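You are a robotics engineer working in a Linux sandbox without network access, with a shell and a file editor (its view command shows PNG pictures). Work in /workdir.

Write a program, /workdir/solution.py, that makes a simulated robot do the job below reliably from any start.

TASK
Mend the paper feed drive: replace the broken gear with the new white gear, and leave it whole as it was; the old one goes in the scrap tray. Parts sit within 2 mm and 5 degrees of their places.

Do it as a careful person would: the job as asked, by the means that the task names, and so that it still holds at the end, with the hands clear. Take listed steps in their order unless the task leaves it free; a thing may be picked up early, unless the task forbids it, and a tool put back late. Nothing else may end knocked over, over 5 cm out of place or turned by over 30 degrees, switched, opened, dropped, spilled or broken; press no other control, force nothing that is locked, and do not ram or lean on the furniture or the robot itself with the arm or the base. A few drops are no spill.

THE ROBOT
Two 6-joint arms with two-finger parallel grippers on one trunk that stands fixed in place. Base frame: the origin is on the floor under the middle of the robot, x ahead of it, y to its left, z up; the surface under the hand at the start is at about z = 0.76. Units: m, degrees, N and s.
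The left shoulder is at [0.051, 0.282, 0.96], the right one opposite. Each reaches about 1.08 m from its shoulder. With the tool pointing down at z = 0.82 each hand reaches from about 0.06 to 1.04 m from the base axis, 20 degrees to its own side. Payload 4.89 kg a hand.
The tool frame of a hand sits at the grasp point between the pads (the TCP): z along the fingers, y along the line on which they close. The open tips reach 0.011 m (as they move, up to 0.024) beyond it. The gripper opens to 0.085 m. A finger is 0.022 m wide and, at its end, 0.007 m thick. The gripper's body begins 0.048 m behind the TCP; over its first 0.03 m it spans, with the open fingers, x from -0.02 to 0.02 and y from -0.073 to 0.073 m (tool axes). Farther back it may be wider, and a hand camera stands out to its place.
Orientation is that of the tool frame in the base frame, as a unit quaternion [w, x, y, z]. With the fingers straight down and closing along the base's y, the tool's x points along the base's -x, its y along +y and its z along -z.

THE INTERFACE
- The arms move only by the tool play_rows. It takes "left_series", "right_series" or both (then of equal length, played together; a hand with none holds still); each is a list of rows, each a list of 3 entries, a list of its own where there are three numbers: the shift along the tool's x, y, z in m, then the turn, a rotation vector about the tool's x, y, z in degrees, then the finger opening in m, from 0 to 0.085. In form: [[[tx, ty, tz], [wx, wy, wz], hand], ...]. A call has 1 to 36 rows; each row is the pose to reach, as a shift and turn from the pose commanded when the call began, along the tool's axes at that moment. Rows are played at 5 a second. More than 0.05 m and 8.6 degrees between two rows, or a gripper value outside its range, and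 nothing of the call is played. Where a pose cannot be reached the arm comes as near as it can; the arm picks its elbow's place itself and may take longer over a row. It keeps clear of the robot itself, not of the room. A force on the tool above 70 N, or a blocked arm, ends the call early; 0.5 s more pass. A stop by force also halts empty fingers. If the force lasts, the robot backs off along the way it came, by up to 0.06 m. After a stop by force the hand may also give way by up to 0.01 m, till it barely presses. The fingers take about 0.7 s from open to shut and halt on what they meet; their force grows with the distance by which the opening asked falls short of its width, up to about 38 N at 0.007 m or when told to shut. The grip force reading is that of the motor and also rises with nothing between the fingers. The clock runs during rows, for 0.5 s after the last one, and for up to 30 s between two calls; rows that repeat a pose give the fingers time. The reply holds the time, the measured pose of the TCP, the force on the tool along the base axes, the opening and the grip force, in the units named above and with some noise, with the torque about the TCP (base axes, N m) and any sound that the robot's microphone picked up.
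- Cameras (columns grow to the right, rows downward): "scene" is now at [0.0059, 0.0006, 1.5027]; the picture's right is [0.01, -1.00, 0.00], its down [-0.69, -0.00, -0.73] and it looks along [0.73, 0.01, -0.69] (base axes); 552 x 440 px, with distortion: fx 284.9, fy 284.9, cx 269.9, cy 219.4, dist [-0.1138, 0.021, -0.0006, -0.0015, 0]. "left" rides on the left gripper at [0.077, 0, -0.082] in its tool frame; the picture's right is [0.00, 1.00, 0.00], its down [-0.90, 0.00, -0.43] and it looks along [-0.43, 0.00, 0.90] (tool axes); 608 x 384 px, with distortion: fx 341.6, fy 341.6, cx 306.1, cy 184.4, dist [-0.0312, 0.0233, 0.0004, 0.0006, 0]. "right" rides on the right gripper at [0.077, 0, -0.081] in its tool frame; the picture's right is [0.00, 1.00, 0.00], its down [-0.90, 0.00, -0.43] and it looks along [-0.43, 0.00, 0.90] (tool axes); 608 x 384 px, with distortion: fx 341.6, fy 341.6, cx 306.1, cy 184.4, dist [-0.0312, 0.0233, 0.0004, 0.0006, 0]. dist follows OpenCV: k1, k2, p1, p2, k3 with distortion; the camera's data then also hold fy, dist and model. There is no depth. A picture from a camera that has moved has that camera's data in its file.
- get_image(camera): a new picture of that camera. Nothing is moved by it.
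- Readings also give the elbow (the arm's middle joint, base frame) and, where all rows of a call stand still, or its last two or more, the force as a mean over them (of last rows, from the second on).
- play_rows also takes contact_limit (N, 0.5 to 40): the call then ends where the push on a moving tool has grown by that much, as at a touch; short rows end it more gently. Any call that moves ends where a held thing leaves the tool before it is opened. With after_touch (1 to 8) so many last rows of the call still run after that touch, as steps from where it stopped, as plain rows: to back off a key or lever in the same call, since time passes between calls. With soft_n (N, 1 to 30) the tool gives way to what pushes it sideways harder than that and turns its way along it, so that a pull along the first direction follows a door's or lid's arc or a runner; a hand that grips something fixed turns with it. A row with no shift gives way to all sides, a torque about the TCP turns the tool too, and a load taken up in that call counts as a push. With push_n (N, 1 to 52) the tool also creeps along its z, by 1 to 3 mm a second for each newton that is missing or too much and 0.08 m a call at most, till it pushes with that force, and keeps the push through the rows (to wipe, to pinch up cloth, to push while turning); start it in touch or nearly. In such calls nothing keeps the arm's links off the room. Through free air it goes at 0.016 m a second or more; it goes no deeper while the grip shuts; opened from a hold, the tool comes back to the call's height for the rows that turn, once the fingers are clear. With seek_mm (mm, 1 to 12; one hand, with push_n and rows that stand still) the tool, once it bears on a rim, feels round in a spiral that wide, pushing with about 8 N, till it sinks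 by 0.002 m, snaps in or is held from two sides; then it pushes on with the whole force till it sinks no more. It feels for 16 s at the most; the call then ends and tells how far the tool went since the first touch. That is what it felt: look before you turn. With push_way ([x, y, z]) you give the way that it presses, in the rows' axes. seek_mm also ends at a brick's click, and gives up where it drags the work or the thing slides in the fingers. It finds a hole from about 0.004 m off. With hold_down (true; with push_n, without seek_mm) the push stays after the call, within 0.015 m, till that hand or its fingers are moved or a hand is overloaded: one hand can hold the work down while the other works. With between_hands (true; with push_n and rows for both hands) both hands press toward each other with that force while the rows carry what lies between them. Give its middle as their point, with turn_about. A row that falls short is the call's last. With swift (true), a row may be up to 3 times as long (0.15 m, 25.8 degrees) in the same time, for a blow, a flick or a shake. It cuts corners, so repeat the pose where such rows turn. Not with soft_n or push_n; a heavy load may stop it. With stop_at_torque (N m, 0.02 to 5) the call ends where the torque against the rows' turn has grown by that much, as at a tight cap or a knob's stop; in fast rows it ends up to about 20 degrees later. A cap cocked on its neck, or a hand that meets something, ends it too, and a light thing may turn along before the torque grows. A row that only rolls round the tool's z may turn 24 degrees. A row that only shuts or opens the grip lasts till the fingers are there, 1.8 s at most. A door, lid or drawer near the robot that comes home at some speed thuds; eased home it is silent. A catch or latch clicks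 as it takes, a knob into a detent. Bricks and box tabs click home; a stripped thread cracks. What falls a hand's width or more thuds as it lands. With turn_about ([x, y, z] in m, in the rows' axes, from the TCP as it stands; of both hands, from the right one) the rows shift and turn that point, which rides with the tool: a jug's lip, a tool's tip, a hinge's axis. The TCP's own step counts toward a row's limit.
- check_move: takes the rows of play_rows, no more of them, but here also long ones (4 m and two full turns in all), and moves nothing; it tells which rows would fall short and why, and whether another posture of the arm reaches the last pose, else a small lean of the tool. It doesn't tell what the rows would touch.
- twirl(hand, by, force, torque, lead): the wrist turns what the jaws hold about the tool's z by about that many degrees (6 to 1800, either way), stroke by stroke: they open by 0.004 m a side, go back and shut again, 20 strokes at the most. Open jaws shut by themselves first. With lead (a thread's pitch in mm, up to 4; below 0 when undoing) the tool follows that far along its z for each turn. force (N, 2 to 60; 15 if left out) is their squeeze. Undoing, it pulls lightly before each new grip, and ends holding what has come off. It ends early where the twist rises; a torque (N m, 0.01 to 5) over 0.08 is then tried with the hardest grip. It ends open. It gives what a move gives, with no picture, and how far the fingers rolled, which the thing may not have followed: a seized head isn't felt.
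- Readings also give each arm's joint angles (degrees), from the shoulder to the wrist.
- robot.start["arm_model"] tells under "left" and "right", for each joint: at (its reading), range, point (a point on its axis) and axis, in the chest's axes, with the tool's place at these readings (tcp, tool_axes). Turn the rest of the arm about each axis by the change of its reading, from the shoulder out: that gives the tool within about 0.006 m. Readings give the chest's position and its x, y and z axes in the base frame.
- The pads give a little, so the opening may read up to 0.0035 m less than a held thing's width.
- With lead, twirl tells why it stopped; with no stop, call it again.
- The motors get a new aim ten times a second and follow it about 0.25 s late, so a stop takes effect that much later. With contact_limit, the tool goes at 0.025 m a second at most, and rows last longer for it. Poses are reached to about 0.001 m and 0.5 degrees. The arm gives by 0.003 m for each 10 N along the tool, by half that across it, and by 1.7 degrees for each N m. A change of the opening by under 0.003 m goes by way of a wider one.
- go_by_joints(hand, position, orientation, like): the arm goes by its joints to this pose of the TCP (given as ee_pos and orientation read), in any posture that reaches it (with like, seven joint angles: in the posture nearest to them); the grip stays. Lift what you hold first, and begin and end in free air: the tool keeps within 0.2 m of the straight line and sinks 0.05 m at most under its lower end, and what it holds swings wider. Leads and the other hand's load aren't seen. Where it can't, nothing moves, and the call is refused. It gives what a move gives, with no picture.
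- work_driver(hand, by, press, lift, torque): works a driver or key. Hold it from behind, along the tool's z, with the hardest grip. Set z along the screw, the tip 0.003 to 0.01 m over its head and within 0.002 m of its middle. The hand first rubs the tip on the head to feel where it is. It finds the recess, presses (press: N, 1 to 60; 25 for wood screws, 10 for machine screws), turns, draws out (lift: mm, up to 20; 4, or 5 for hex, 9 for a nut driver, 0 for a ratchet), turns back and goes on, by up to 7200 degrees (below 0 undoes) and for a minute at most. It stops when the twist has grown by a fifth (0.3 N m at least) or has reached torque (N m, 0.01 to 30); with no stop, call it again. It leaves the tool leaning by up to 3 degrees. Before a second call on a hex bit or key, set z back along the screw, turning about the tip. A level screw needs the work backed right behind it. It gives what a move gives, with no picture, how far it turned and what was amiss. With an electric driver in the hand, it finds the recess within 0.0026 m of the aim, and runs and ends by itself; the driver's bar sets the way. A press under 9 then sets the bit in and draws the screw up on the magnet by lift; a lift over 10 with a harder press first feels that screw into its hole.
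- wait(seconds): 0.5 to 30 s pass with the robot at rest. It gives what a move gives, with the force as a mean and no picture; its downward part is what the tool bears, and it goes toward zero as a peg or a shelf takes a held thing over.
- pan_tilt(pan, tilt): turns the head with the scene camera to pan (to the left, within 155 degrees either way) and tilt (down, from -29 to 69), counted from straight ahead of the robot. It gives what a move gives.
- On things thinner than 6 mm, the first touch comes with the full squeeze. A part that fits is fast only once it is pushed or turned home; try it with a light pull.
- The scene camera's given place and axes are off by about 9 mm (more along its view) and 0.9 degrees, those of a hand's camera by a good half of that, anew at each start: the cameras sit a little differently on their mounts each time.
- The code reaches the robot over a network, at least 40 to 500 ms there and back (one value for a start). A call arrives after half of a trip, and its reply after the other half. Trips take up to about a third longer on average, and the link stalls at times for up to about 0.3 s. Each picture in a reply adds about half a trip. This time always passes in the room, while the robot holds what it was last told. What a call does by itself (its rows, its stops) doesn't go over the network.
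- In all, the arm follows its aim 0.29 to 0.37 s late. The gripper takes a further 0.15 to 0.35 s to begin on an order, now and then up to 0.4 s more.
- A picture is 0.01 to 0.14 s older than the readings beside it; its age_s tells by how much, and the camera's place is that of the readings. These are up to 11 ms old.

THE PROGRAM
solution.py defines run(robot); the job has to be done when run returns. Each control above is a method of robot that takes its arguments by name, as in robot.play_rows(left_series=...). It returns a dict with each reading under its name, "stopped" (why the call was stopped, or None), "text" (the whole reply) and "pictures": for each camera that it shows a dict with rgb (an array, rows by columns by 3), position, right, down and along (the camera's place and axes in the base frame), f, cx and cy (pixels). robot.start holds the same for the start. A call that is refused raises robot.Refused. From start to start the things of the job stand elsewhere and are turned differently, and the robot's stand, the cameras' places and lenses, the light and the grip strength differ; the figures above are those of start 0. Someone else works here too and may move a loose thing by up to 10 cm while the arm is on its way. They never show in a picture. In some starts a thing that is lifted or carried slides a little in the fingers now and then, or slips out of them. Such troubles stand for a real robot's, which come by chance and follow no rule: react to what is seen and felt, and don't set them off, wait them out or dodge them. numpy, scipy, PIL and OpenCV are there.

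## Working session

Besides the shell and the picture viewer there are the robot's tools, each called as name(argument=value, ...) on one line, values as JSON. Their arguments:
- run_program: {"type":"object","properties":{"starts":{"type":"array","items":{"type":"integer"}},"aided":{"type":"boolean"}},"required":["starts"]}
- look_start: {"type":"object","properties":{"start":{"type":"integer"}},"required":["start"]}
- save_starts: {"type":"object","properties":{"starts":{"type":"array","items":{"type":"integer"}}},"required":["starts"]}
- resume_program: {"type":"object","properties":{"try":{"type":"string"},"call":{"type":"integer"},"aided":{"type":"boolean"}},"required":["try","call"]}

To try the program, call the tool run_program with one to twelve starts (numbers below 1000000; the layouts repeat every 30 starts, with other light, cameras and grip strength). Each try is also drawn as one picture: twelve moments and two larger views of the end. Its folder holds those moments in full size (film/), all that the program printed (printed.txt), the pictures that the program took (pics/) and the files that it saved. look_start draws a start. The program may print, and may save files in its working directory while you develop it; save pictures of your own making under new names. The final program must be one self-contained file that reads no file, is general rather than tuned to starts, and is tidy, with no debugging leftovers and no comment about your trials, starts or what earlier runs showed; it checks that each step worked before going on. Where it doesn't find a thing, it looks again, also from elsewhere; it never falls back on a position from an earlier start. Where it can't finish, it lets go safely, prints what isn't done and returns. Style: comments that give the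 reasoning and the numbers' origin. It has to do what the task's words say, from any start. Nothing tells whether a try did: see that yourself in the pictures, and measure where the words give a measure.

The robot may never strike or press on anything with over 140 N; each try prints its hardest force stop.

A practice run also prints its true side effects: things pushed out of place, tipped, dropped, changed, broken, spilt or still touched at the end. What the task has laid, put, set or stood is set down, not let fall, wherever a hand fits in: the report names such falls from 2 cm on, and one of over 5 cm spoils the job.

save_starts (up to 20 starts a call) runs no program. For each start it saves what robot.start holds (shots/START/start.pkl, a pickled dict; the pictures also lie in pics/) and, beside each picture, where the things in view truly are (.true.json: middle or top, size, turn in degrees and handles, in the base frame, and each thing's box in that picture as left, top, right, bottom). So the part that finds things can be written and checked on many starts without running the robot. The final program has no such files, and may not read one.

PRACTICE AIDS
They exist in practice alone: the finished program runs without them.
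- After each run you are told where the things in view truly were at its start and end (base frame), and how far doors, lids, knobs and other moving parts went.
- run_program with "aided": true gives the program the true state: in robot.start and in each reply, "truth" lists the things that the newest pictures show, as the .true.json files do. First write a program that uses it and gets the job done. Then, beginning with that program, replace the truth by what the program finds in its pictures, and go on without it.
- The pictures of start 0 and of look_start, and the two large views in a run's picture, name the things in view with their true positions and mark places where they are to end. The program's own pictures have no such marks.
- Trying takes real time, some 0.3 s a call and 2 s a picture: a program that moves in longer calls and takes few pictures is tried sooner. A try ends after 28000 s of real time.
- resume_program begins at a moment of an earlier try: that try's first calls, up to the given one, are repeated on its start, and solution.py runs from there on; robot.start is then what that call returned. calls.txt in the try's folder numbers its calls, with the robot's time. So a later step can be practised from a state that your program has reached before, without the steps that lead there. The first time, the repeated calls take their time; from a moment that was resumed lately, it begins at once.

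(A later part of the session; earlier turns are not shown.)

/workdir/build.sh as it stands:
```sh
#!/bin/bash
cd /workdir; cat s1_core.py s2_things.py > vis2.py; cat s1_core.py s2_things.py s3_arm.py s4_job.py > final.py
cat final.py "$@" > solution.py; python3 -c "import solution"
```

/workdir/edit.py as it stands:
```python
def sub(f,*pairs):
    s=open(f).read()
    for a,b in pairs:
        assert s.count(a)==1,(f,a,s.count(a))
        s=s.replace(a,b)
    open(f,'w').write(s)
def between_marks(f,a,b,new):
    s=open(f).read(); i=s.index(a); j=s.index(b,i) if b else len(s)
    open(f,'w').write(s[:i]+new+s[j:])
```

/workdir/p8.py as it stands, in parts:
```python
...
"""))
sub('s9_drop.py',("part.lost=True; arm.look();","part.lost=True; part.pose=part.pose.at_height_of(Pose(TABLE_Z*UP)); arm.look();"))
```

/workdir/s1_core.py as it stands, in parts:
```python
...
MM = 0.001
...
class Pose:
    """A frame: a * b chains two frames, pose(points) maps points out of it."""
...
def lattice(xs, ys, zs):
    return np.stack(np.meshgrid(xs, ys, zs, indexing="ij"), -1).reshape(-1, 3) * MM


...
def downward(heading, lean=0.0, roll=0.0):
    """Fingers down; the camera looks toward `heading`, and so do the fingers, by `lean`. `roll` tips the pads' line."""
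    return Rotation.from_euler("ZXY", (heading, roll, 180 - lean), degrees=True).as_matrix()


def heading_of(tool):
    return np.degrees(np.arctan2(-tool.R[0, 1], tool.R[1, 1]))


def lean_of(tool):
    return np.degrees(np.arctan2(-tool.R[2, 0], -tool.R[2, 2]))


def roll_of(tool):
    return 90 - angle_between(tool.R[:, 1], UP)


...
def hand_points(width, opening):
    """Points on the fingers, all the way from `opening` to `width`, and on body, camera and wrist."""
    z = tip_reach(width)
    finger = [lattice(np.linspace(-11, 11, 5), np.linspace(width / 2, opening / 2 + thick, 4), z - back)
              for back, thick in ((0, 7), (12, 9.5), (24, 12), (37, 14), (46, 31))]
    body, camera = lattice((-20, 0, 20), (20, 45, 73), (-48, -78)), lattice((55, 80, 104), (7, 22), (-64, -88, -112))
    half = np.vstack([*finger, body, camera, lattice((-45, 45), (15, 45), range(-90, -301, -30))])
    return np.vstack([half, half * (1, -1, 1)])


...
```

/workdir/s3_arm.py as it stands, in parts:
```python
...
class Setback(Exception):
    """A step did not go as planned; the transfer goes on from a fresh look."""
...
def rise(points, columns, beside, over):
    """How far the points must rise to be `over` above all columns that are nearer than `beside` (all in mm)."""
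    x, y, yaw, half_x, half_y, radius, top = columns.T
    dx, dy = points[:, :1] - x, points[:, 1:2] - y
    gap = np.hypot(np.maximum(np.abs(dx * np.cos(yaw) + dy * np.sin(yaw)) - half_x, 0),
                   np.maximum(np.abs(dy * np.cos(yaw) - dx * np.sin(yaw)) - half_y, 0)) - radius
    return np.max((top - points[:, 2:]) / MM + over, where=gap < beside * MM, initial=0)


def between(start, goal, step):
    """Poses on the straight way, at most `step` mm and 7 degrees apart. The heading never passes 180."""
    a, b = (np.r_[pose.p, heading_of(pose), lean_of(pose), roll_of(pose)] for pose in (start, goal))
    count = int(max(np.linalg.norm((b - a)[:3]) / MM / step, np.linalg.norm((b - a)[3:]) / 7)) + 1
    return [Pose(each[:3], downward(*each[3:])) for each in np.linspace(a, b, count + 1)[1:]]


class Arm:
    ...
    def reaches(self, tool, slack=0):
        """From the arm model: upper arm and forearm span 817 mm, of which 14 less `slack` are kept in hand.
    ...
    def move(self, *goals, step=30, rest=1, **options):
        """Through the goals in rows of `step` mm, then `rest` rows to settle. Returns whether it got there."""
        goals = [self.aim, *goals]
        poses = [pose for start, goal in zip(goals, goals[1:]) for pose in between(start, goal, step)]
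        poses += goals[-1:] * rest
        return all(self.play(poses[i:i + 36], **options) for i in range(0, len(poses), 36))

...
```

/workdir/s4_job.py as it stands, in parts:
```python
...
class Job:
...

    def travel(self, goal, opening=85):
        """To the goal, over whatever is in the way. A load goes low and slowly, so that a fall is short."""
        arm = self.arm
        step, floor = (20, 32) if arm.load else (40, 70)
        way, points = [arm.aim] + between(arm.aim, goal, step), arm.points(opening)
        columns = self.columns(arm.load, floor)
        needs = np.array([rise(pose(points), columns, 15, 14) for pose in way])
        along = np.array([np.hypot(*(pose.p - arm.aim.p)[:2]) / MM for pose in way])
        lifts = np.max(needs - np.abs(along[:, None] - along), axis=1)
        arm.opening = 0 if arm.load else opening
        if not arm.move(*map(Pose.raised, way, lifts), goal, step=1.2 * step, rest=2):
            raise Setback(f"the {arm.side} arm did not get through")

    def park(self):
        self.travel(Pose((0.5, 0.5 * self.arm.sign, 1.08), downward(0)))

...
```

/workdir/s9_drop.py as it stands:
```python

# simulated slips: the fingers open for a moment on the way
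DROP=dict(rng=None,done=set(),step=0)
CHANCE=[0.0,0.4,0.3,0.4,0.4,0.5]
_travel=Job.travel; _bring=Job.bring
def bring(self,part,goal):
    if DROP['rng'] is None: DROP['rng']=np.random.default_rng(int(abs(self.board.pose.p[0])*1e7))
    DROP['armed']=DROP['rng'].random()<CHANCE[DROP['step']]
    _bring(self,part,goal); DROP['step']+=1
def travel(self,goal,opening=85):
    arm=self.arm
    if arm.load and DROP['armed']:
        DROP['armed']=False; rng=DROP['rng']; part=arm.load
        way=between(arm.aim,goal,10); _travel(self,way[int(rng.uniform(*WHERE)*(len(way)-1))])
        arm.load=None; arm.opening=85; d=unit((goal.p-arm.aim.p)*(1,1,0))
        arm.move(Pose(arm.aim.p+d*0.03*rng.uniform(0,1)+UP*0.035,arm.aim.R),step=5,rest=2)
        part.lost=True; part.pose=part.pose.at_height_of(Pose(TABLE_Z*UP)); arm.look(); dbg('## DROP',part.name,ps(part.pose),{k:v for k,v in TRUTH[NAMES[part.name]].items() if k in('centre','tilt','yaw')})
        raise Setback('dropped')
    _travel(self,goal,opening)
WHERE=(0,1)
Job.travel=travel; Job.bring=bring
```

```bash
cd /workdir && grep -v '^    ' runs/026_start90/debug.txt | cut -c1-210 | sed -n 8,70p
```

```text
  spot peg board 0.86 [697.1 219.0 766.0] yaw 109.4 tilt 0.0 err [ 2.1 -1.0] true tilt 0 yaw 19.0
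  spot peg board 0.95 [696.3 222.0 766.0] yaw -161.2 tilt 0.0 err [1.3 2.0] true tilt 0 yaw 19.0
  spot peg board 0.00 None 
PLAN cover right h90 Stand lean0 roll-0 rho0 [-0.0 -0.0 25.5] w54/67 0.1s
  pic 12 standing cover [790.2  20.3 801.9] yaw -0.0 tilt 0.0 share 0.74 step [-0.3 -0.2 -0.0 -0.0 -0.0 -0.1] err [ 0.2  0.3 -0.1] true tilt 0 yaw 0.0 0.3s
  pic 13 held cover [671.3  20.7 804.4] yaw 0.0 tilt 0.1 share 0.90 step [ 0.4 -0.0 -0.0 -0.1 -0.2  0.2] err [0.3 0.7 0.4] true tilt 0 yaw 0.0 0.3s
  pic 14 placed cover [670.7  19.8 760.0] yaw 0.1 tilt 0.2 share 0.88 step [ 0.3 -0.5  0.0 -0.3 -0.2  0.1] err [ 0.7  0.9 -0.0] true tilt 0 yaw 0.0 0.3s
## Done: take the cover off.
PLAN blue gear right h90 Goal lean0 roll-0 rho0 [-0.0 -0.0 23.2] w44/57 0.2s
  pic 15 standing blue gear [790.4 -11.4 802.9] yaw 0.1 tilt 0.0 share 0.82 step [-0.1  0.6 -0.0 -0.0  0.0  0.0] err [0.4 0.6 0.4] true tilt 0 yaw 0.0 0.2s
## DROP blue gear [767.4  31.8 760.0] yaw 0.8 tilt 0.3 {'centre': [0.72, 0.052, 0.773], 'yaw': -138.0, 'tilt': 180}
## Going on from a fresh look: dropped.
  pic 17 glimpses blue gear [[716.0, 53.0, 795.0], [924.0, 65.0, 795.0], [768.0, 33.0, 795.0]] [0.72, 0.052, 0.773] 0.1s
  pic 20 identify blue gear [720.2  52.5 787.5] yaw -0.0 tilt 179.7 share 0.84 step [ -46.8   21.4   27.7 -179.7    1.3    0.7] err [0.2 0.6 1.0] true tilt 180 yaw -48.0 1.3s
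PLAN blue gear none 0.2s
PLAN blue gear right h15 Stand lean-0 roll0 rho-180 [-0.0  0.0  4.2] w44/57 1.9s
  pic 21 standing blue gear [720.3  52.6 788.2] yaw -0.0 tilt 179.8 share 0.88 step [ 0.1 -0.1 -0.7 -0.2  0.2 -0.0] err [0.3 0.6 1.7] true tilt 180 yaw -48.0 0.3s
  pic 22 held blue gear [672.1 -99.6 831.5] yaw 75.2 tilt 177.4 share 0.89 step [ 0.4  1.1 -0.7  2.3 -1.3 -0.0] err [0.5 0.1 1.1] true tilt 178 yaw 28.0 0.4s
  pic 23 placed blue gear [671.5 -99.5 787.6] yaw 75.2 tilt 179.7 share 0.89 step [0.1 0.1 1.1 0.3 0.5 0.0] err [0.5 0.6 1.1] true tilt 180 yaw 28.0 0.2s
PLAN blue gear none 0.2s
PLAN blue gear right h-60 Stand lean40 roll0 rho-140 [ 7.4 -7.4  3.1] w44/57 1.4s
  pic 24 standing blue gear [671.5 -99.5 787.6] yaw 75.2 tilt 179.7 share 1.00 step [0.0 0.0 0.0 0.0 0.0 0.0] err [0.5 0.6 1.1] true tilt 180 yaw 28.0 0.0s
  pic 25 held blue gear [ 669.9 -115.4  823.7] yaw -20.6 tilt 69.8 share 0.77 step [ 1.7 -2.4 -0.1 -1.4  1.7 -0.0] err [ 0.4 -1.8  3.4] true tilt 70 yaw 187.0 0.4s
## Going on from a fresh look: the blue gear did not go home.
  pic 26 held blue gear [ 669.8 -114.2  820.8] yaw -21.0 tilt 70.2 share 0.69 step [-0.2  0.4 -0.0 -0.2 -0.1  0.0] err [ 0.1 -1.5  3.4] true tilt 71 yaw 182.0 0.3s
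## Going on from a fresh look: the blue gear did not go home.
  pic 27 held blue gear [ 670.0 -129.5  821.6] yaw -21.7 tilt 69.6 share 0.78 step [ 0.1  0.2 -0.3  0.0  0.1 -0.0] err [ 0.4 -1.9  3.3] true tilt 70 yaw 180.0 0.3s
## Going on from a fresh look: the blue gear did not go home.
  pic 28 held blue gear [ 775.1 -143.4  821.1] yaw -21.9 tilt 69.6 share 0.81 step [-0.3  0.2  0.1  0.1 -0.0  0.0] err [ 0.4 -1.8  2.8] true tilt 70 yaw 180.0 0.3s
## Going on from a fresh look: the blue gear did not go home.
  pic 29 held blue gear [ 655.3 -129.5  821.7] yaw -20.9 tilt 69.8 share 0.78 step [-0.1  0.3  0.3  0.1 -0.1 -0.0] err [ 0.5 -0.9  2.4] true tilt 70 yaw 181.0 0.3s
## Going on from a fresh look: the blue gear did not go home.
  pic 30 held blue gear [ 654.8 -113.5  820.5] yaw -21.3 tilt 70.0 share 0.58 step [-0.7  0.6 -0.1 -0.2 -0.2 -0.0] err [ 0.2 -0.9  2.1] true tilt 70 yaw 181.0 0.3s
  pic 31 placed blue gear [ 655.4 -118.3  773.9] yaw -21.0 tilt 74.6 share 0.00 step [-1.6  2.2 -5.9 -6.5 -0.3  0.0] err [11.8 13.7  3.5] true tilt 37 yaw 201.0 0.2s
  pic 32 glimpses blue gear [[638.0, -117.0, 795.0]] [0.645, -0.119, 0.774] 0.1s
  pic 35 identify blue gear [ 634.2 -118.5  791.3] yaw -0.8 tilt 147.0 share 0.68 step [  -4.2  -24.6   -0.7 -102.5  -21.8    0.3] err [-3.5  0.8  6.0] true tilt 37 yaw 201.0 1.4s
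PLAN blue gear none 0.2s
PLAN blue gear right h0 Stand lean-47 roll1 rho100 [14.1  0.0 13.1] w44/57 1.9s
  pic 36 standing blue gear [ 634.2 -118.5  791.3] yaw -0.8 tilt 147.0 share 1.00 step [0.0 0.0 0.0 0.0 0.0 0.0] err [-3.5  0.8  6.0] true tilt 37 yaw 201.0 0.0s
  pic 37 held blue gear [ 670.8 -106.9  818.9] yaw -90.6 tilt 58.5 share 0.71 step [-0.2  0.5  6.5  1.2 -3.4 -0.0] err [ 0.5 -0.4 -0.0] true tilt 128 yaw 255.0 0.4s
  pic 38 placed blue gear [ 667.4 -112.2  781.4] yaw -90.6 tilt 53.4 share 0.00 step [ 4.3 -3.3  3.3  1.2  2.7  0.0] err [-2.8 13.7 16.5] true tilt 180 yaw 253.0 0.2s
  pic 39 glimpses blue gear [[663.0, -113.0, 795.0]] [0.67, -0.115, 0.773] 0.1s
  pic 42 identify blue gear [ 670.3 -114.5  787.0] yaw -0.0 tilt 179.4 share 0.86 step [ 10.2  -0.4   4.5 -92.8 -93.1  49.8] err [0.4 0.6 0.5] true tilt 180 yaw 253.0 1.4s
PLAN blue gear none 0.3s
PLAN blue gear right h75 Stand lean41 roll-0 rho-140 [-3.0 11.1  1.9] w44/57 1.4s
  pic 43 standing blue gear [ 670.3 -114.5  787.0] yaw -0.0 tilt 179.4 share 1.00 step [0.0 0.0 0.0 0.0 0.0 0.0] err [0.4 0.6 0.5] true tilt 180 yaw 253.0 0.0s
  pic 44 held blue gear [670.4 -82.0 825.9] yaw -5.8 tilt 74.2 share 0.21 step [-1.7  5.3 -2.7  3.9 -1.0  0.1] err [-1.0  4.0  2.6] true tilt 70 yaw -90.0 0.4s
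## Going on from a fresh look: the blue gear did not go home.
  pic 45 held blue gear [670.8 -79.5 826.9] yaw -7.1 tilt 73.1 share 0.22 step [-1.5  6.6 -3.0  4.1 -2.1  0.1] err [-0.9  4.6  3.8] true tilt 69 yaw -90.0 0.3s
## Going on from a fresh look: the blue gear did not go home.
  pic 46 held blue gear [670.2 -80.0 827.4] yaw -6.4 tilt 74.0 share 0.19 step [-2.1  7.2 -3.4  4.8 -1.4  0.1] err [-0.3  5.0  4.1] true tilt 69 yaw -90.0 0.4s
## Going on from a fresh look: the blue gear did not go home.
  pic 47 held blue gear [641.2 -96.4 825.1] yaw -6.0 tilt 72.7 share 0.24 step [-1.5  4.6 -2.5  3.2 -1.0  0.0] err [-1.2  3.7  2.1] true tilt 69 yaw -90.0 0.4s
## Going on from a fresh look: the blue gear did not go home.
  pic 48 held blue gear [642.3 -98.5 824.9] yaw -6.3 tilt 68.8 share 0.59 step [ 0.2  4.0 -1.0 -0.9 -0.7 -0.0] err [1.1 2.0 2.8] true tilt 69 yaw 270.0 0.4s
## Going on from a fresh look: the blue gear did not go home.
  pic 49 held blue gear [ 683.9 -100.4  820.5] yaw -5.7 tilt 69.4 share 0.68 step [-1.2 -0.2 -0.4 -0.6 -0.1  0.0] err [-0.2  1.9  3.3] true tilt 70 yaw -90.0 0.4s
## Going on from a fresh look: the blue gear did not go home.
  pic 50 held blue gear [ 684.3 -100.9  820.9] yaw -5.5 tilt 70.1 share 0.71 step [-0.4 -1.1  0.2 -0.1 -0.1 -0.0] err [0.2 1.4 2.5] true tilt 70 yaw -90.0 0.4s
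## Going on from a fresh look: the blue gear did not go home.
## Stopping, because the blue gear would not go to its place. Not done: take the blue gear off, scrap the broken gear, fit the white gear, refit the blue gear, refit the cover.
  pic 51 held blue gear [669.7 -66.8 824.1] yaw -5.8 tilt 77.0 share 0.18 step [-1.5  3.1 -2.7  7.7 -0.2  0.1] err [-0.9  5.1  3.2] true tilt 70 yaw -90.0 0.4s
```

```bash
cd /workdir && for s in 78 79 91 92 93 94 95; do echo == $s; grep '^##' runs/026_start$s/debug.txt | grep -v Done | cut -c1-170; done
```

```text
== 78
## DROP blue gear [790.7  53.0 760.0] yaw 1.5 tilt 0.4 {'centre': [0.716, 0.07, 0.773], 'yaw': -39.0, 'tilt': 180}
## Going on from a fresh look: dropped.
## Going on from a fresh look: the white gear has moved.
== 79
## DROP blue gear [774.9  42.7 760.0] yaw -0.6 tilt 0.3 {'centre': [0.678, 0.069, 0.774], 'yaw': -125.0, 'tilt': 37}
## Going on from a fresh look: dropped.
## DROP cover [789.5   1.4 760.0] yaw -0.1 tilt 0.2 {'centre': [0.789, 0.007, 0.825], 'yaw': -88.0, 'tilt': 2}
## Going on from a fresh look: dropped.
== 91
## DROP blue gear [739.0 225.1 760.0] yaw 3.5 tilt 0.3 {'centre': [0.717, 0.304, 0.774], 'yaw': 34.0, 'tilt': 37}
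## Going on from a fresh look: dropped.
## DROP white gear [730.3 151.2 760.0] yaw 106.0 tilt 0.2 {'centre': [0.658, 0.192, 0.772], 'yaw': -149.0, 'tilt': 143}
## Going on from a fresh look: dropped.
## Going on from a fresh look: the white gear did not go home.
## DROP blue gear [739.7 265.1 760.0] yaw 3.6 tilt 0.3 {'centre': [0.739, 0.262, 0.773], 'yaw': 40.0, 'tilt': 0}
## Going on from a fresh look: dropped.
## DROP cover [684.2 120.0 760.0] yaw 0.3 tilt 0.3 {'centre': [0.613, 0.122, 0.778], 'yaw': -94.0, 'tilt': 180}
## Going on from a fresh look: dropped.
## Going on from a fresh look: the left arm did not get through.
## Going on from a fresh look: the left arm did not get through.
## Going on from a fresh look: the left arm did not get through.
## Going on from a fresh look: the left arm did not get through.
## Going on from a fresh look: the left arm did not get through.
## Going on from a fresh look: the left arm did not get through.
## Going on from a fresh look: the left arm did not get through.
## Going on from a fresh look: the left arm did not get through.
## Going on from a fresh look: the left arm did not get through.
== 92
## DROP blue gear [796.7  59.0 760.0] yaw -0.9 tilt 0.5 {'centre': [0.676, 0.123, 0.773], 'yaw': 38.0, 'tilt': 180}
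## Going on from a fresh look: dropped.
## DROP blue gear [819.6 160.1 760.0] yaw 57.0 tilt 0.1 {'centre': [0.824, 0.163, 0.774], 'yaw': 40.0, 'tilt': 21}
## Going on from a fresh look: dropped.
## DROP cover [814.2 -27.3 760.0] yaw 0.6 tilt 0.1 {'centre': [0.721, -0.031, 0.778], 'yaw': -86.0, 'tilt': 180}
## Going on from a fresh look: dropped.
== 93
## DROP blue gear [770.0 309.5 760.0] yaw 0.2 tilt 0.1 {'centre': [0.77, 0.309, 0.773], 'yaw': -90.0, 'tilt': 0}
## Going on from a fresh look: dropped.
## DROP cover [772.5  97.6 760.0] yaw 0.0 tilt 0.1 {'centre': [0.77, 0.097, 0.827], 'yaw': -84.0, 'tilt': 23}
## Going on from a fresh look: dropped.
== 94
== 95
## DROP broken gear [ 761.5 -106.5  760.0] yaw 1.5 tilt 0.2 {'centre': [0.762, -0.137, 0.771], 'yaw': 85.0, 'tilt': 180}
## Going on from a fresh look: dropped.
## DROP white gear [783.4 -25.8 760.0] yaw 179.8 tilt 0.5 {'centre': [0.758, 0.003, 0.813], 'yaw': -55.0, 'tilt': 0}
## Going on from a fresh look: dropped.
## DROP cover [681.2 -30.8 760.0] yaw -0.2 tilt 0.2 {'centre': [0.682, -0.029, 0.778], 'yaw': -91.0, 'tilt': 0}
## Going on from a fresh look: dropped.
```

```bash
cd /workdir && awk '/pic 24 standing/,/pic 27 held/' runs/026_start90/debug.txt | cut -c1-230; echo; awk '/DROP cover/,0' runs/026_start91/debug.txt | cut -c1-260 | head -70
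```

```text
  pic 24 standing blue gear [671.5 -99.5 787.6] yaw 75.2 tilt 179.7 share 1.00 step [0.0 0.0 0.0 0.0 0.0 0.0] err [0.5 0.6 1.1] true tilt 180 yaw 28.0 0.0s
    70 r take bring t167 11 [666.0 -90.4 784.7] h-60 e [-0.2 -0.0  0.1] F [-0.5  0.2 -0.1] w57.4
    71 r spread take t170 3 [665.9 -90.4 784.6] h-60 e [-0.3 -0.0 -0.0] F [-0.2  0.2  0.6] w44.1
    72 r take bring t172 5 [666.0 -90.7 796.5] h-60 e [-0.2 -0.3 -0.1] F [-0.4  0.0 -0.4] w44.1
    73 r take bring t174 6 [665.8 -90.7 828.6] h-60 e [-0.4 -0.3 -0.0] F [ 0.1 -0.5 -0.2] w44.1
    74 r travel travel t180 21 [ 670.5 -115.0  832.1] h-90 e [-0.2 -0.4 -0.4] F [ 0.4 -0.3  0.2] w44.1
  pic 25 held blue gear [ 669.9 -115.4  823.7] yaw -20.6 tilt 69.8 share 0.77 step [ 1.7 -2.4 -0.1 -1.4  1.7 -0.0] err [ 0.4 -1.8  3.4] true tilt 70 yaw 187.0 0.4s
    76 r lower put t184 14 [ 671.1 -113.7  804.9] h-88 e [-0.0 -0.3 14.0] F [ 0.8 -0.6 -0.6] w44.1 stopped in row 11 (right hand): the force on the tool changed by as mu
    77 r put bring t186 6 [ 671.1 -114.0  829.2] h-88 e [ 0.0 -0.3 -0.7] F [ 0.1 -0.1 -0.6] w44.1
## Going on from a fresh look: the blue gear did not go home.
    78 r travel travel t188 5 [ 669.9 -113.8  829.6] h-90 e [-0.6 -0.4 -0.3] F [-0.8 -0.7  0.5] w44.1
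  pic 26 held blue gear [ 669.8 -114.2  820.8] yaw -21.0 tilt 70.2 share 0.69 step [-0.2  0.4 -0.0 -0.2 -0.1  0.0] err [ 0.1 -1.5  3.4] true tilt 71 yaw 182.0 0.3s
    80 r lower put t192 13 [ 670.2 -113.8  803.2] h-90 e [-0.3 -0.4 12.1] F [0.5 1.2 1.9] w44.1 stopped in row 10 (right hand): the force on the tool changed by as mu
    81 r put bring t195 7 [ 670.1 -113.9  830.3] h-90 e [-0.1 -0.1  0.3] F [-0.2 -0.2  0.1] w44.1
## Going on from a fresh look: the blue gear did not go home.
    82 r travel travel t197 5 [ 670.0 -129.0  830.2] h-90 e [-0.5 -0.6  0.1] F [-0.4 -0.2 -0.9] w44.1
    83 r align put t198 2 [ 670.0 -128.9  830.3] h-90 e [-0.5 -0.5  0.2] F [ 0.6  0.1 -1.2] w44.1
  pic 27 held blue gear [ 670.0 -129.5  821.6] yaw -21.7 tilt 69.6 share 0.78 step [ 0.1  0.2 -0.3  0.0  0.1 -0.0] err [ 0.4 -1.9  3.3] true tilt 70 yaw 180.0 0.3s

## DROP cover [684.2 120.0 760.0] yaw 0.3 tilt 0.3 {'centre': [0.613, 0.122, 0.778], 'yaw': -94.0, 'tilt': 180}
## Going on from a fresh look: dropped.
    197 l travel travel t426 17 [ 606.6  120.1 1003.0] h-0 e [0.4 0.1 0.1] F [ 0.0  0.0 -0.9] w85.0
  pic 58 glimpses cover [[612.0, 122.0, 760.0], [684.0, 120.0, 760.0]] [0.613, 0.122, 0.778] 1.1s
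    199 l travel travel t431 12 [606.2 114.0 870.9] h50 e [-0.3 -1.4 -1.3] F [ 0.2 -0.4  0.6] w85.0
    201 l travel travel t434 12 [603.0 121.9 858.1] h-0 e [-0.2 -0.5 -0.4] F [-0.1  0.2  0.1] w85.0
    203 l travel travel t438 15 [608.9 131.0 872.4] h-70 e [-0.3  0.1  0.2] F [ 0.4  1.0 -0.3] w85.0
  pic 61 identify cover [612.2 122.4 760.2] yaw -4.9 tilt 2.1 share 0.70 step [-72.0   2.8   0.5  -1.8   1.5  -5.2] err [-0.4  0.9  0.2] true tilt 180 yaw -4.0 15.6s
    205 l travel travel t455 5 [612.4 122.3 854.0] h-70 e [-0.4 -0.9 -0.2] F [-0.4 -0.6  0.2] w0.0
    206 l feels_roof find t461 24 [612.9 123.5 810.4] h-70 e [0.1 0.3 0.2] F [-0.8 -0.8 -0.5] w0.0
    207 l feels_roof find t463 7 [613.3 123.0 854.2] h-70 e [ 0.5 -0.2  0.0] F [-0.2 -0.4 -0.2] w0.0
PLAN cover none 0.1s
PLAN cover left h-95 Stand lean22 roll-1 rho-160 [ 0.0 -5.3  7.4] w54/67 0.1s
    208 l travel travel t466 9 [615.9 145.0 828.2] h-95 e [ 0.4  0.3 -1.3] F [ 0.6  0.2 -0.6] w67.2
  pic 62 standing cover [613.1 122.6 795.6] yaw -4.3 tilt 179.5 share 0.66 step [ 0.2  0.9  0.6  1.8  1.6 -0.6] err [ 0.3  0.6 -0.4] true tilt 180 yaw -4.0 0.3s
    210 l take bring t469 11 [613.2 128.0 788.6] h-94 e [-0.4  0.1  0.4] F [-0.2  0.2 -0.5] w67.2
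    211 l spread take t472 3 [613.3 128.2 788.8] h-94 e [-0.3  0.3  0.6] F [-0.6 -0.1  0.2] w54.8
    212 l take bring t473 5 [614.7 128.1 800.3] h-95 e [1.1 0.2 0.1] F [ 1.1 -0.1 -1.1] w54.8
    213 l take bring t475 6 [614.5 128.3 831.9] h-95 e [ 0.9  0.4 -0.3] F [-0.1 -0.6 -0.2] w54.8
    214 l travel travel t480 17 [620.7 108.9 870.3] h-90 e [ 0.1 -0.3  0.7] F [-1.2 -0.3 -0.1] w54.8
  pic 63 held cover [620.2  99.8 866.2] yaw 0.3 tilt 90.4 share 0.69 step [-0.5 -1.5 -2.3 -0.4 -0.7  0.0] err [-0.9 -2.2  2.0] true tilt 90 yaw 86.0 0.3s
    216 l lower put t484 14 [621.3 112.1 828.6] h-91 e [ 0.1  0.6 -0.6] F [-0.9  1.0  0.4] w54.6
    217 l lower put t485 14 [621.4 111.9 826.6] h-91 e [ 0.2  0.4 16.4] F [ 0.0 -0.3  0.3] w54.6 stopped in row 4 (left hand): the force on the tool changed by as much
    218 l spread let_go t487 3 [621.3 111.9 826.6] h-91 e [-0.1  0.0  0.0] F [ 1.2 -0.9 -0.4] w67.4
    219 l let_go put t489 8 [620.6  71.6 841.1] h-91 e [-0.1  1.1 -0.2] F [-0.1 -0.4 -0.4] w67.4
  pic 64 placed cover [621.4 104.1 821.1] yaw -0.5 tilt 88.5 share 0.71 step [0.6 1.3 1.2 1.4 0.2 0.7] err [-0.4 -0.9  1.6] true tilt 90 yaw 179.0 0.3s
PLAN cover left h90 Goal lean-59 roll1 rho30 [-0.0 -1.8 25.1] w54/67 0.1s
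    221 l travel travel t492 32 [619.2  88.2 940.8] h-60 e [ -3.1 -78.4  94.3] F [ 0.5  0.4 -0.1] w67.4 left hand out of reach, approached as far as the arm can: row 7 (row 7
## Going on from a fresh look: the left arm did not get through.
PLAN cover left h90 Goal lean-59 roll1 rho30 [-0.0 -1.8 25.1] w54/67 0.1s
    222 l travel travel t493 27 [617.9  89.0 952.0] h-60 e [ -4.4 -77.6 105.5] F [ 0.4 -0.4  1.2] w67.4 left hand out of reach, approached as far as the arm can: row 1 (row 1
## Going on from a fresh look: the left arm did not get through.
PLAN cover left h90 Goal lean-54 roll1 rho35 [-0.0 -5.5 29.8] w54/67 0.1s
    223 l travel travel t494 27 [616.8  90.6 957.6] h-59 e [ -5.6 -78.5 104.1] F [0.0 0.9 0.2] w67.4 left hand out of reach, approached as far as the arm can: row 2 (row 2
## Going on from a fresh look: the left arm did not get through.
PLAN cover left h90 Goal lean-59 roll1 rho30 [-0.0 -1.8 25.1] w54/67 0.1s
    224 l travel travel t495 27 [615.6  91.6 968.4] h-59 e [ -6.7 -75.0 121.9] F [ 0.2 -0.1 -0.4] w67.4 left hand out of reach, approached as far as the arm can: row 2 (row 2
## Going on from a fresh look: the left arm did not get through.
PLAN cover left h90 Goal lean-59 roll1 rho30 [-0.0 -1.8 25.1] w54/67 0.0s
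    225 l travel travel t496 27 [614.8  93.0 971.8] h-59 e [ -7.5 -73.6 125.3] F [ 0.3 -0.7  0.5] w67.4 left hand out of reach, approached as far as the arm can: row 2 (row 2
## Going on from a fresh look: the left arm did not get through.
PLAN cover left h90 Goal lean-54 roll1 rho35 [-0.0 -5.5 29.8] w54/67 0.1s
    226 l travel travel t498 27 [612.4  96.0 968.8] h-56 e [-10.0 -73.1 115.3] F [0.4 1.3 0.5] w67.4 left hand out of reach, approached as far as the arm can: row 2 (row 2
## Going on from a fresh look: the left arm did not get through.
PLAN cover left h90 Goal lean-64 roll1 rho25 [-0.0 -1.5 25.2] w54/67 0.1s
    227 l travel travel t499 26 [611.5  95.9 977.6] h-56 e [-10.8 -72.7 134.8] F [ 0.0 -0.6  0.6] w67.4 left hand out of reach, approached as far as the arm can: row 1 (row 1
## Going on from a fresh look: the left arm did not get through.
PLAN cover left h90 Goal lean-59 roll1 rho30 [-0.0 -1.8 25.1] w54/67 0.1s
    228 l travel travel t500 26 [610.1  99.7 974.2] h-52 e [-12.2 -66.9 127.7] F [ 0.4  0.2 -0.9] w67.4 left hand out of reach, approached as far as the arm can: row 2 (row 2
## Going on from a fresh look: the left arm did not get through.
PLAN cover left h90 Goal lean-59 roll1 rho30 [-0.0 -1.8 25.1] w54/61 0.1s
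    229 l travel travel t501 26 [608.8 102.8 972.7] h-49 e [-13.5 -63.8 126.2] F [ 0.7  0.2 -0.1] w61.2 left hand out of reach, approached as far as the arm can: row 2 (row 2
## Going on from a fresh look: the left arm did not get through.
PLAN cover left h90 Goal lean-54 roll1 rho35 [-0.0 -8.9 34.7] w54/67 0.1s
    230 l travel travel t507 24 [622.1 173.3 858.4] h90 e [-0.4 -0.6  1.4] F [-0.3 -0.1  0.0] w67.0
  pic 65 standing cover [621.5 104.6 819.0] yaw -0.8 tilt 90.3 share 0.83 step [ 0.1  2.1  0.5 -1.7  0.3 -1.1] err [-0.3 -0.4 -1.1] true tilt 90 yaw 179.0 0.4s
    232 l take bring t511 11 [622.2 139.4 828.6] h90 e [0.3 0.0 0.8] F [ 0.8 -0.1 -0.5] w67.0
    233 l spread take t513 3 [622.4 139.5 828.8] h89 e [0.5 0.1 1.0] F [ 0.1  0.7 -0.1] w54.6
    234 l take bring t515 5 [622.3 139.6 839.3] h89 e [ 0.4  0.2 -0.5] F [ 0.3 -0.8 -0.1] w54.6
    235 l take bring t517 6 [621.9 139.8 872.9] h89 e [-0.0  0.4  1.1] F [-0.3 -0.1 -0.4] w54.6
    236 l travel travel t521 17 [740.8 110.6 881.2] h90 e [0.2 0.3 0.3] F [0.2 0.3 1.1] w54.6
  pic 66 held cover [740.3 118.7 846.2] yaw 0.2 tilt 0.2 share 0.72 step [-0.6 -1.8 -0.1 -0.1  0.3  0.3] err [-0.7 -0.2 -0.8] true tilt 1 yaw 180.0 0.3s
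    238 l lower put t524 11 [742.2 111.6 849.8] h90 e [1.4 0.4 0.9] F [-0.4  0.0  0.4] w54.6
    239 l align lower t526 2 [741.2 111.8 849.7] h90 e [0.4 0.6 0.8] F [0.6 0.4 0.1] w54.6
    240 l align lower t527 2 [740.3 111.8 848.7] h90 e [-0.5  0.6 -0.2] F [ 0.4 -0.7 -1.1] w54.6
    241 l lower put t530 14 [739.9 111.3 836.3] h90 e [-0.9  0.1  6.4] F [-3.9  1.3  2.2] w54.6 heard: snap stopped in row 13 (left hand): the force on the tool changed by as muc
    242 l spread let_go t532 3 [739.9 111.3 836.3] h90 e [0.0 0.0 0.0] F [ 0.1 -0.4  0.5] w67.6
    243 l let_go put t534 8 [739.6  85.1 872.0] h90 e [-0.2 -1.0 -0.4] F [ 0.2  0.5 -0.2] w67.6
## Done: refit the cover.
    244 l travel travel t539 18 [ 498.9  499.0 1077.5] h0 e [-1.1 -1.0 -2.5] F [-0.7  0.1  0.2] w85.2
```

View /workdir/runs/026_start90/film.png

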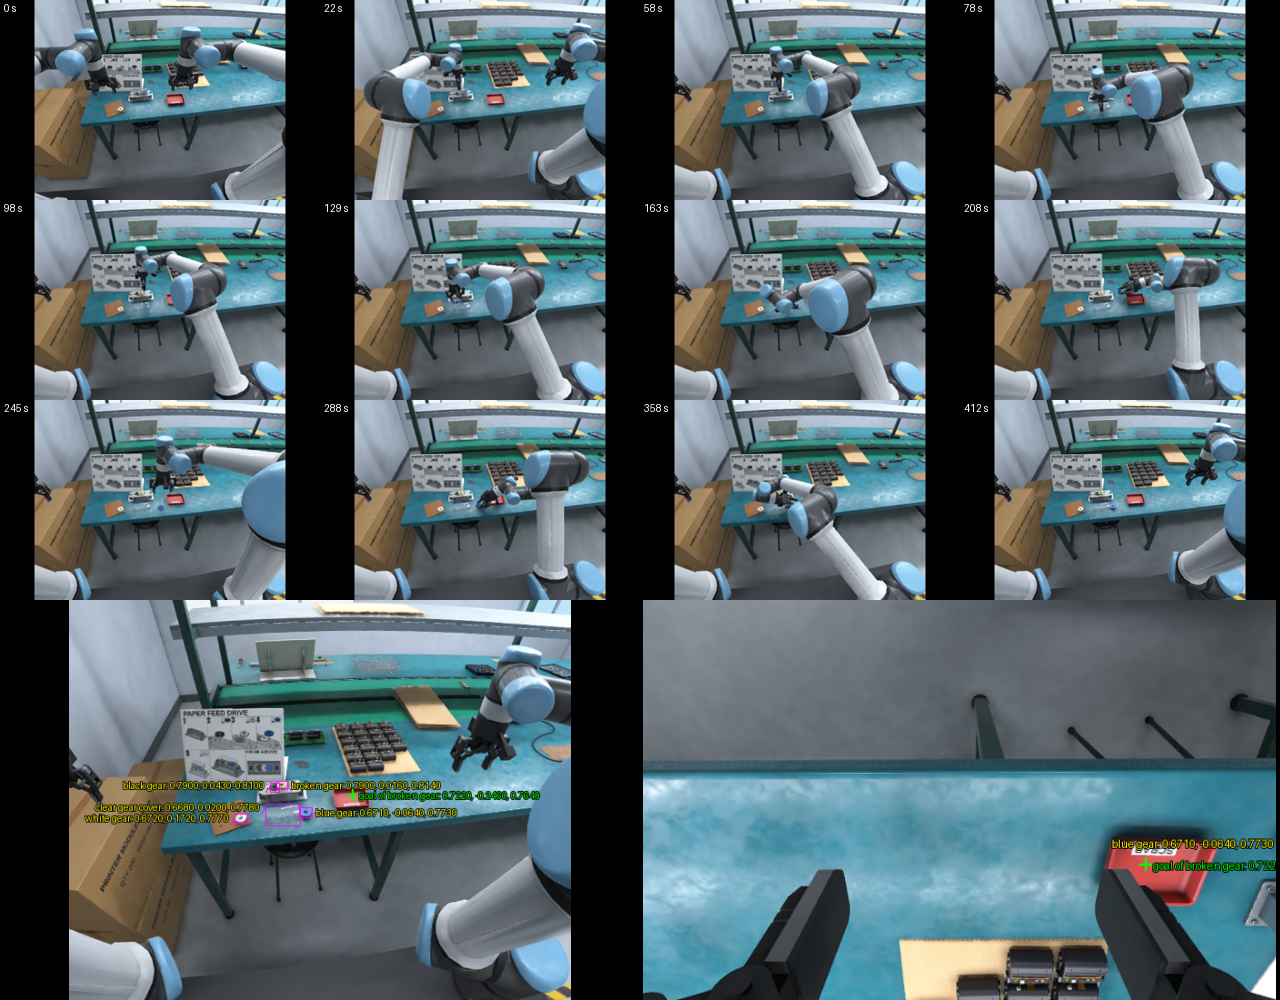

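```bash
cd /workdir && grep 'lower put' runs/026_start90/debug.txt | cut -c1-120; ls runs/026_start90/film
```

```text
    33 r lower put t76 13 [670.3  19.7 790.6] h90 e [-0.0  0.0  0.0] F [ 0.2 -0.7  0.1] w54.3
    34 r lower put t78 14 [670.3  19.7 785.6] h90 e [-0.0  0.0 14.0] F [-0.3  0.1  0.3] w54.3 stopped in row 7 (right ha
    63 r lower put t148 13 [670.3 -99.9 787.0] h90 e [ 0.5 -0.2 -0.1] F [ 0.7 -0.6 -0.2] w43.8
    64 r lower put t150 14 [670.5 -99.5 784.0] h90 e [ 0.7  0.2 15.9] F [0.4 0.4 0.6] w43.8 stopped in row 5 (right hand
    76 r lower put t184 14 [ 671.1 -113.7  804.9] h-88 e [-0.0 -0.3 14.0] F [ 0.8 -0.6 -0.6] w44.1 stopped in row 11 (ri
    80 r lower put t192 13 [ 670.2 -113.8  803.2] h-90 e [-0.3 -0.4 12.1] F [0.5 1.2 1.9] w44.1 stopped in row 10 (right
    85 r lower put t202 13 [ 670.8 -128.1  805.1] h-90 e [ 0.4  0.2 14.0] F [-0.2 -0.8 -0.5] w44.1 stopped in row 10 (ri
    89 r lower put t212 13 [ 775.4 -143.0  804.3] h-90 e [-0.0  0.2 13.0] F [ 0.7 -0.8  1.5] w44.1 stopped in row 10 (ri
    94 r lower put t223 13 [ 655.8 -129.6  804.6] h-90 e [ 0.5 -1.0 13.3] F [ 0.0 -0.2 -1.1] w44.1 stopped in row 10 (ri
    98 r lower put t232 13 [ 655.1 -113.7  791.8] h-90 e [-0.3  0.1  0.0] F [-0.1 -0.6  0.4] w44.1
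    99 r lower put t234 14 [ 655.1 -113.6  787.8] h-90 e [-0.3  0.2 15.0] F [0.4 1.0 1.6] w44.1 stopped in row 6 (right 
    119 r lower put t288 15 [ 669.6 -115.4  792.1] h89 e [-0.7  0.1  0.7] F [0.3 0.4 2.6] w43.9
    121 r lower put t291 14 [ 670.3 -115.7  790.9] h89 e [ 0.0 -0.2 18.5] F [0.7 0.6 2.3] w43.9 stopped in row 4 (right 
    142 r lower put t343 13 [670.7 -84.4 815.5] h90 e [ 0.1 -1.2 21.8] F [-1.2 -1.2  1.5] w44.0 stopped in row 8 (right 
    146 r lower put t350 13 [670.1 -82.5 817.0] h90 e [-0.5  0.7 23.3] F [-0.9 -0.2  0.8] w44.0 stopped in row 7 (right 
    150 r lower put t358 13 [670.5 -83.5 816.8] h90 e [-0.1 -0.3 23.1] F [-0.2 -1.5  1.9] w44.0 stopped in row 7 (right 
    154 r lower put t366 13 [641.2 -98.0 816.3] h90 e [ 0.5  0.2 22.6] F [1.5 0.4 0.5] w44.0 stopped in row 7 (right han
    158 r lower put t374 14 [ 639.6 -100.9  815.2] h90 e [ 0.2 -0.3 24.7] F [-0.5  0.6  0.6] w44.0 stopped in row 8 (rig
    162 r lower put t382 13 [ 685.5 -100.7  814.9] h90 e [ 0.4  0.1 24.4] F [ 0.4 -1.1 -0.3] w44.0 stopped in row 7 (rig
    166 r lower put t389 13 [ 685.4 -100.6  813.7] h90 e [-0.0 -0.1 22.8] F [ 0.2 -0.9  1.3] w44.0 stopped in row 7 (rig
    170 r lower put t397 13 [670.1 -70.2 814.8] h90 e [-0.3  0.4 23.9] F [-0.9 -1.4  1.3] w44.0 stopped in row 7 (right 
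00_0s.png
01_22s.png
02_58s.png
03_78s.png
04_98s.png
05_129s.png
06_163s.png
07_208s.png
08_245s.png
09_288s.png
10_358s.png
11_412s.png
```

```bash
cd /workdir && cat > p9.py <<'EOF'
from edit import *
sub('s3_arm.py',
('''    gap = np.hypot(np.maximum(np.abs(dx * np.cos(yaw) + dy * np.sin(yaw)) - half_x, 0),
                   np.maximum(np.abs(dy * np.cos(yaw) - dx * np.sin(yaw)) - half_y, 0)) - radius
''','''    u, v = np.abs(dx * np.cos(yaw) + dy * np.sin(yaw)) - half_x, np.abs(dy * np.cos(yaw) - dx * np.sin(yaw)) - half_y
    gap = np.where((u > 0) & (v > 0), np.hypot(u, v), np.maximum(u, v)) - radius
'''),
('''def between(start, goal, step):
    """Poses on the straight way, at most `step` mm and 7 degrees apart. The heading never passes 180."""
    a, b = (np.r_[pose.p, heading_of(pose), lean_of(pose), roll_of(pose)] for pose in (start, goal))
    count = int(max(np.linalg.norm((b - a)[:3]) / MM / step, np.linalg.norm((b - a)[3:]) / 7)) + 1
    return [Pose(each[:3], downward(*each[3:])) for each in np.linspace(a, b, count + 1)[1:]]
''','''def between(stops, step):
    """Poses from stop to stop, at most `step` mm and 7 degrees apart. The heading never passes 180."""
    way, stops = [], [np.r_[pose.p, heading_of(pose), lean_of(pose), roll_of(pose)] for pose in stops]
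    for a, b in zip(stops, stops[1:]):
        count = int(max(np.linalg.norm((b - a)[:3]) / MM / step, np.linalg.norm((b - a)[3:]) / 7)) + 1
        way += [Pose(each[:3], downward(*each[3:])) for each in np.linspace(a, b, count + 1)[1:]]
    return way
'''),
('''        goals = [self.aim, *goals]
        poses = [pose for start, goal in zip(goals, goals[1:]) for pose in between(start, goal, step)]
        poses += goals[-1:] * rest
''','''        stops = [self.aim, *goals]
        poses = between(stops, step) + stops[-1:] * rest
'''))
between_marks('s4_job.py','    def travel(self','    def park(','''    def route(self, stops, opening):
        """The way through the stops, ramping up and down at 45 degrees over whatever stands in it.

        A load goes low, so that a fall is short."""
        arm = self.arm
        way, points = [arm.aim] + between([arm.aim, *stops], 20 if arm.load else 40), arm.points(opening)
        columns = self.columns(arm.load, 32 if arm.load else 70)
        needs = np.array([rise(pose(points), columns, 15, 14) for pose in way])
        along = np.cumsum([np.hypot(*(b.p - a.p)[:2]) / MM for a, b in zip(way[:1] + way, way)])
        return list(map(Pose.raised, way, np.max(needs - np.abs(along[:, None] - along), axis=1)))

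    def travel(self, goal, opening=85):
        arm, way = self.arm, self.route([goal], opening)
        if not all(arm.reaches(pose, 14) for pose in way):
            # A leaning hand swings its wrist wide as it turns; it does so upright and nearer to the robot instead.
            heading = (heading_of(arm.aim) + heading_of(goal)) / 2
            way = self.route([Pose((arm.aim.p + goal.p) / 2 - (0.12, 0, 0), downward(heading)), goal], opening)
        arm.opening = 0 if arm.load else opening
        if not arm.move(*way, goal, step=24 if arm.load else 48, rest=2):
            raise Setback(f"the {arm.side} arm did not get through")

''')
sub('s1_core.py',('lattice((-45, 45), (15, 45), range(-90, -301, -30))','lattice((-50, 50), (15, 45), range(-80, -301, -20))'))
sub('s9_drop.py',('between(arm.aim,goal,10)','between([arm.aim,goal],10)'))
EOF
python3 p9.py && ./build.sh s9_debug.py s9_drop.py && cat sim.py z9.py z8.py
```

```text
# offline planning harness: a Job with the poses of a logged run
from data2 import *
import final as F, time
class Fake:
    def __init__(s,run):
        s.start={'pictures':{k:{'rgb':cv2.imread(run+'/pics/000_%s.png'%k)[...,::-1]} for k in('left','right')}}
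        for k,y in(('left',.5),('right',-.5)):
            s.start.update({k+'_orientation':[0,0,1,0],k+'_ee_pos':[.5,y,1.08],k+'_grip_width':.085,k+'_ft_force':[0,0,0]})
def job_at(run,n=-1):
    L=load2(run); job=F.Job(Fake(run)); e=L[n]
    for t in job.parts+job.supports: t.pose=F.Pose(*e['poses'][t.name])
    mounts={x['side']:x['mount'] for x in L}
    ov=[x for x in L[:9] if 'survey' in x['by'] and 'calibrate' not in x['by'] and 'locate' not in x['by']][:3]
    job.overviews=[F.View(picture(x),x['w'],mounts[x['side']],cast_of(x)) for x in ov]
    job.arm=job.arms[e['side']=='right']
    return job,L
def ps(part,r,goal=None):
    if not r: return 'none'
    t=part.pose*r[1].pose
    return '%s h%.0f lean%.0f roll%.0f rho%.0f w%.0f/%.0f rest %s'%(r[0].side,F.heading_of(t),F.lean_of(t),F.roll_of(t),F.lean_of(r[1].pose),r[1].width,r[1].opening,part.rest(r[1]))
def chain(job,part,goal,n=5):
    out=[]
    for k in range(n):
        t0=time.time(); plan=None
        for slack in(0,2):
            for g in (goal,job.bare_table(part)):
                if not plan: plan,used=job.plan(part,g,k//2,slack),g
        out.append('[%s %.1fs]'%(ps(part,plan),time.time()-t0))
        if not plan: return False,out
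        arm,grip=plan; job.arm=arm
        seat=job.seat_for(arm,part,used,grip,job.columns(part),F.heading_of(part.pose*grip.pose))[1]
        part.pose=used.support.pose*seat
        if used is goal: return True,out
        if isinstance(part,F.Gear) and 1<part.pose.tilt<80: part.pose=F.flat(*part.pose.p[:2]/MM,760)
    return False,out
if __name__=='__main__':
    for s,name in((61,'white gear'),(66,'blue gear'),(67,'blue gear')):
        job,L=job_at('runs/024_start%d'%s); part=next(p for p in job.parts if p.name==name)
        part.pose=F.Pose(*L[-1]['after'][name][:2])
        goal=list(job.steps())[3 if name[0]=='w' else 4][1]
        print(s,job.drive.way_out(part)/MM,*chain(job,part,goal))
from sim import *
import sys
runs=sorted(glob.glob('runs/022_start3[5678]')+glob.glob('runs/022_start4[01256]')+glob.glob('runs/023_*')+glob.glob('runs/024_start6[35]')+glob.glob('runs/025_start7[7]'))
for run in runs[int(sys.argv[1])::2]:
    job,L=job_at(run,11); res=[]
    for part,goal in job.steps():
        ok,out=chain(job,part,goal); res+=out+([] if ok else ['FAIL'])
    print(run[5:],*res,flush=True)
from sim import *
import sys
runs=sorted(glob.glob('runs/022_start3[5678]')+glob.glob('runs/022_start4[01256]')+glob.glob('runs/023_*')+glob.glob('runs/024_start6[35]'))
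for run in runs[int(sys.argv[1])::2]:
    job,L=job_at(run,11)
    tab=job.bare_table(job.cover); job.cover.pose=job.drive.pose*tab.seats[0][1]
    job.broken.pose=job.tray.pose; job.white.pose=job.drive.pose*F.Drive.MIDDLE
    goal=list(job.steps())[4][1]
    job.blue.pose=job.drive.pose*F.flat(-52,60,-42+27)*F.OVER
    ok,out=chain(job,job.blue,goal); print(run[5:],'blue',ok,*out,flush=True)
    job.blue.pose=job.drive.pose*F.Drive.LAST; goal=list(job.steps())[5][1]
    job.cover.pose=job.cover.pose*F.OVER.raised(36)
    ok,out=chain(job,job.cover,goal); print(run[5:],'cover',ok,*out,flush=True)
```

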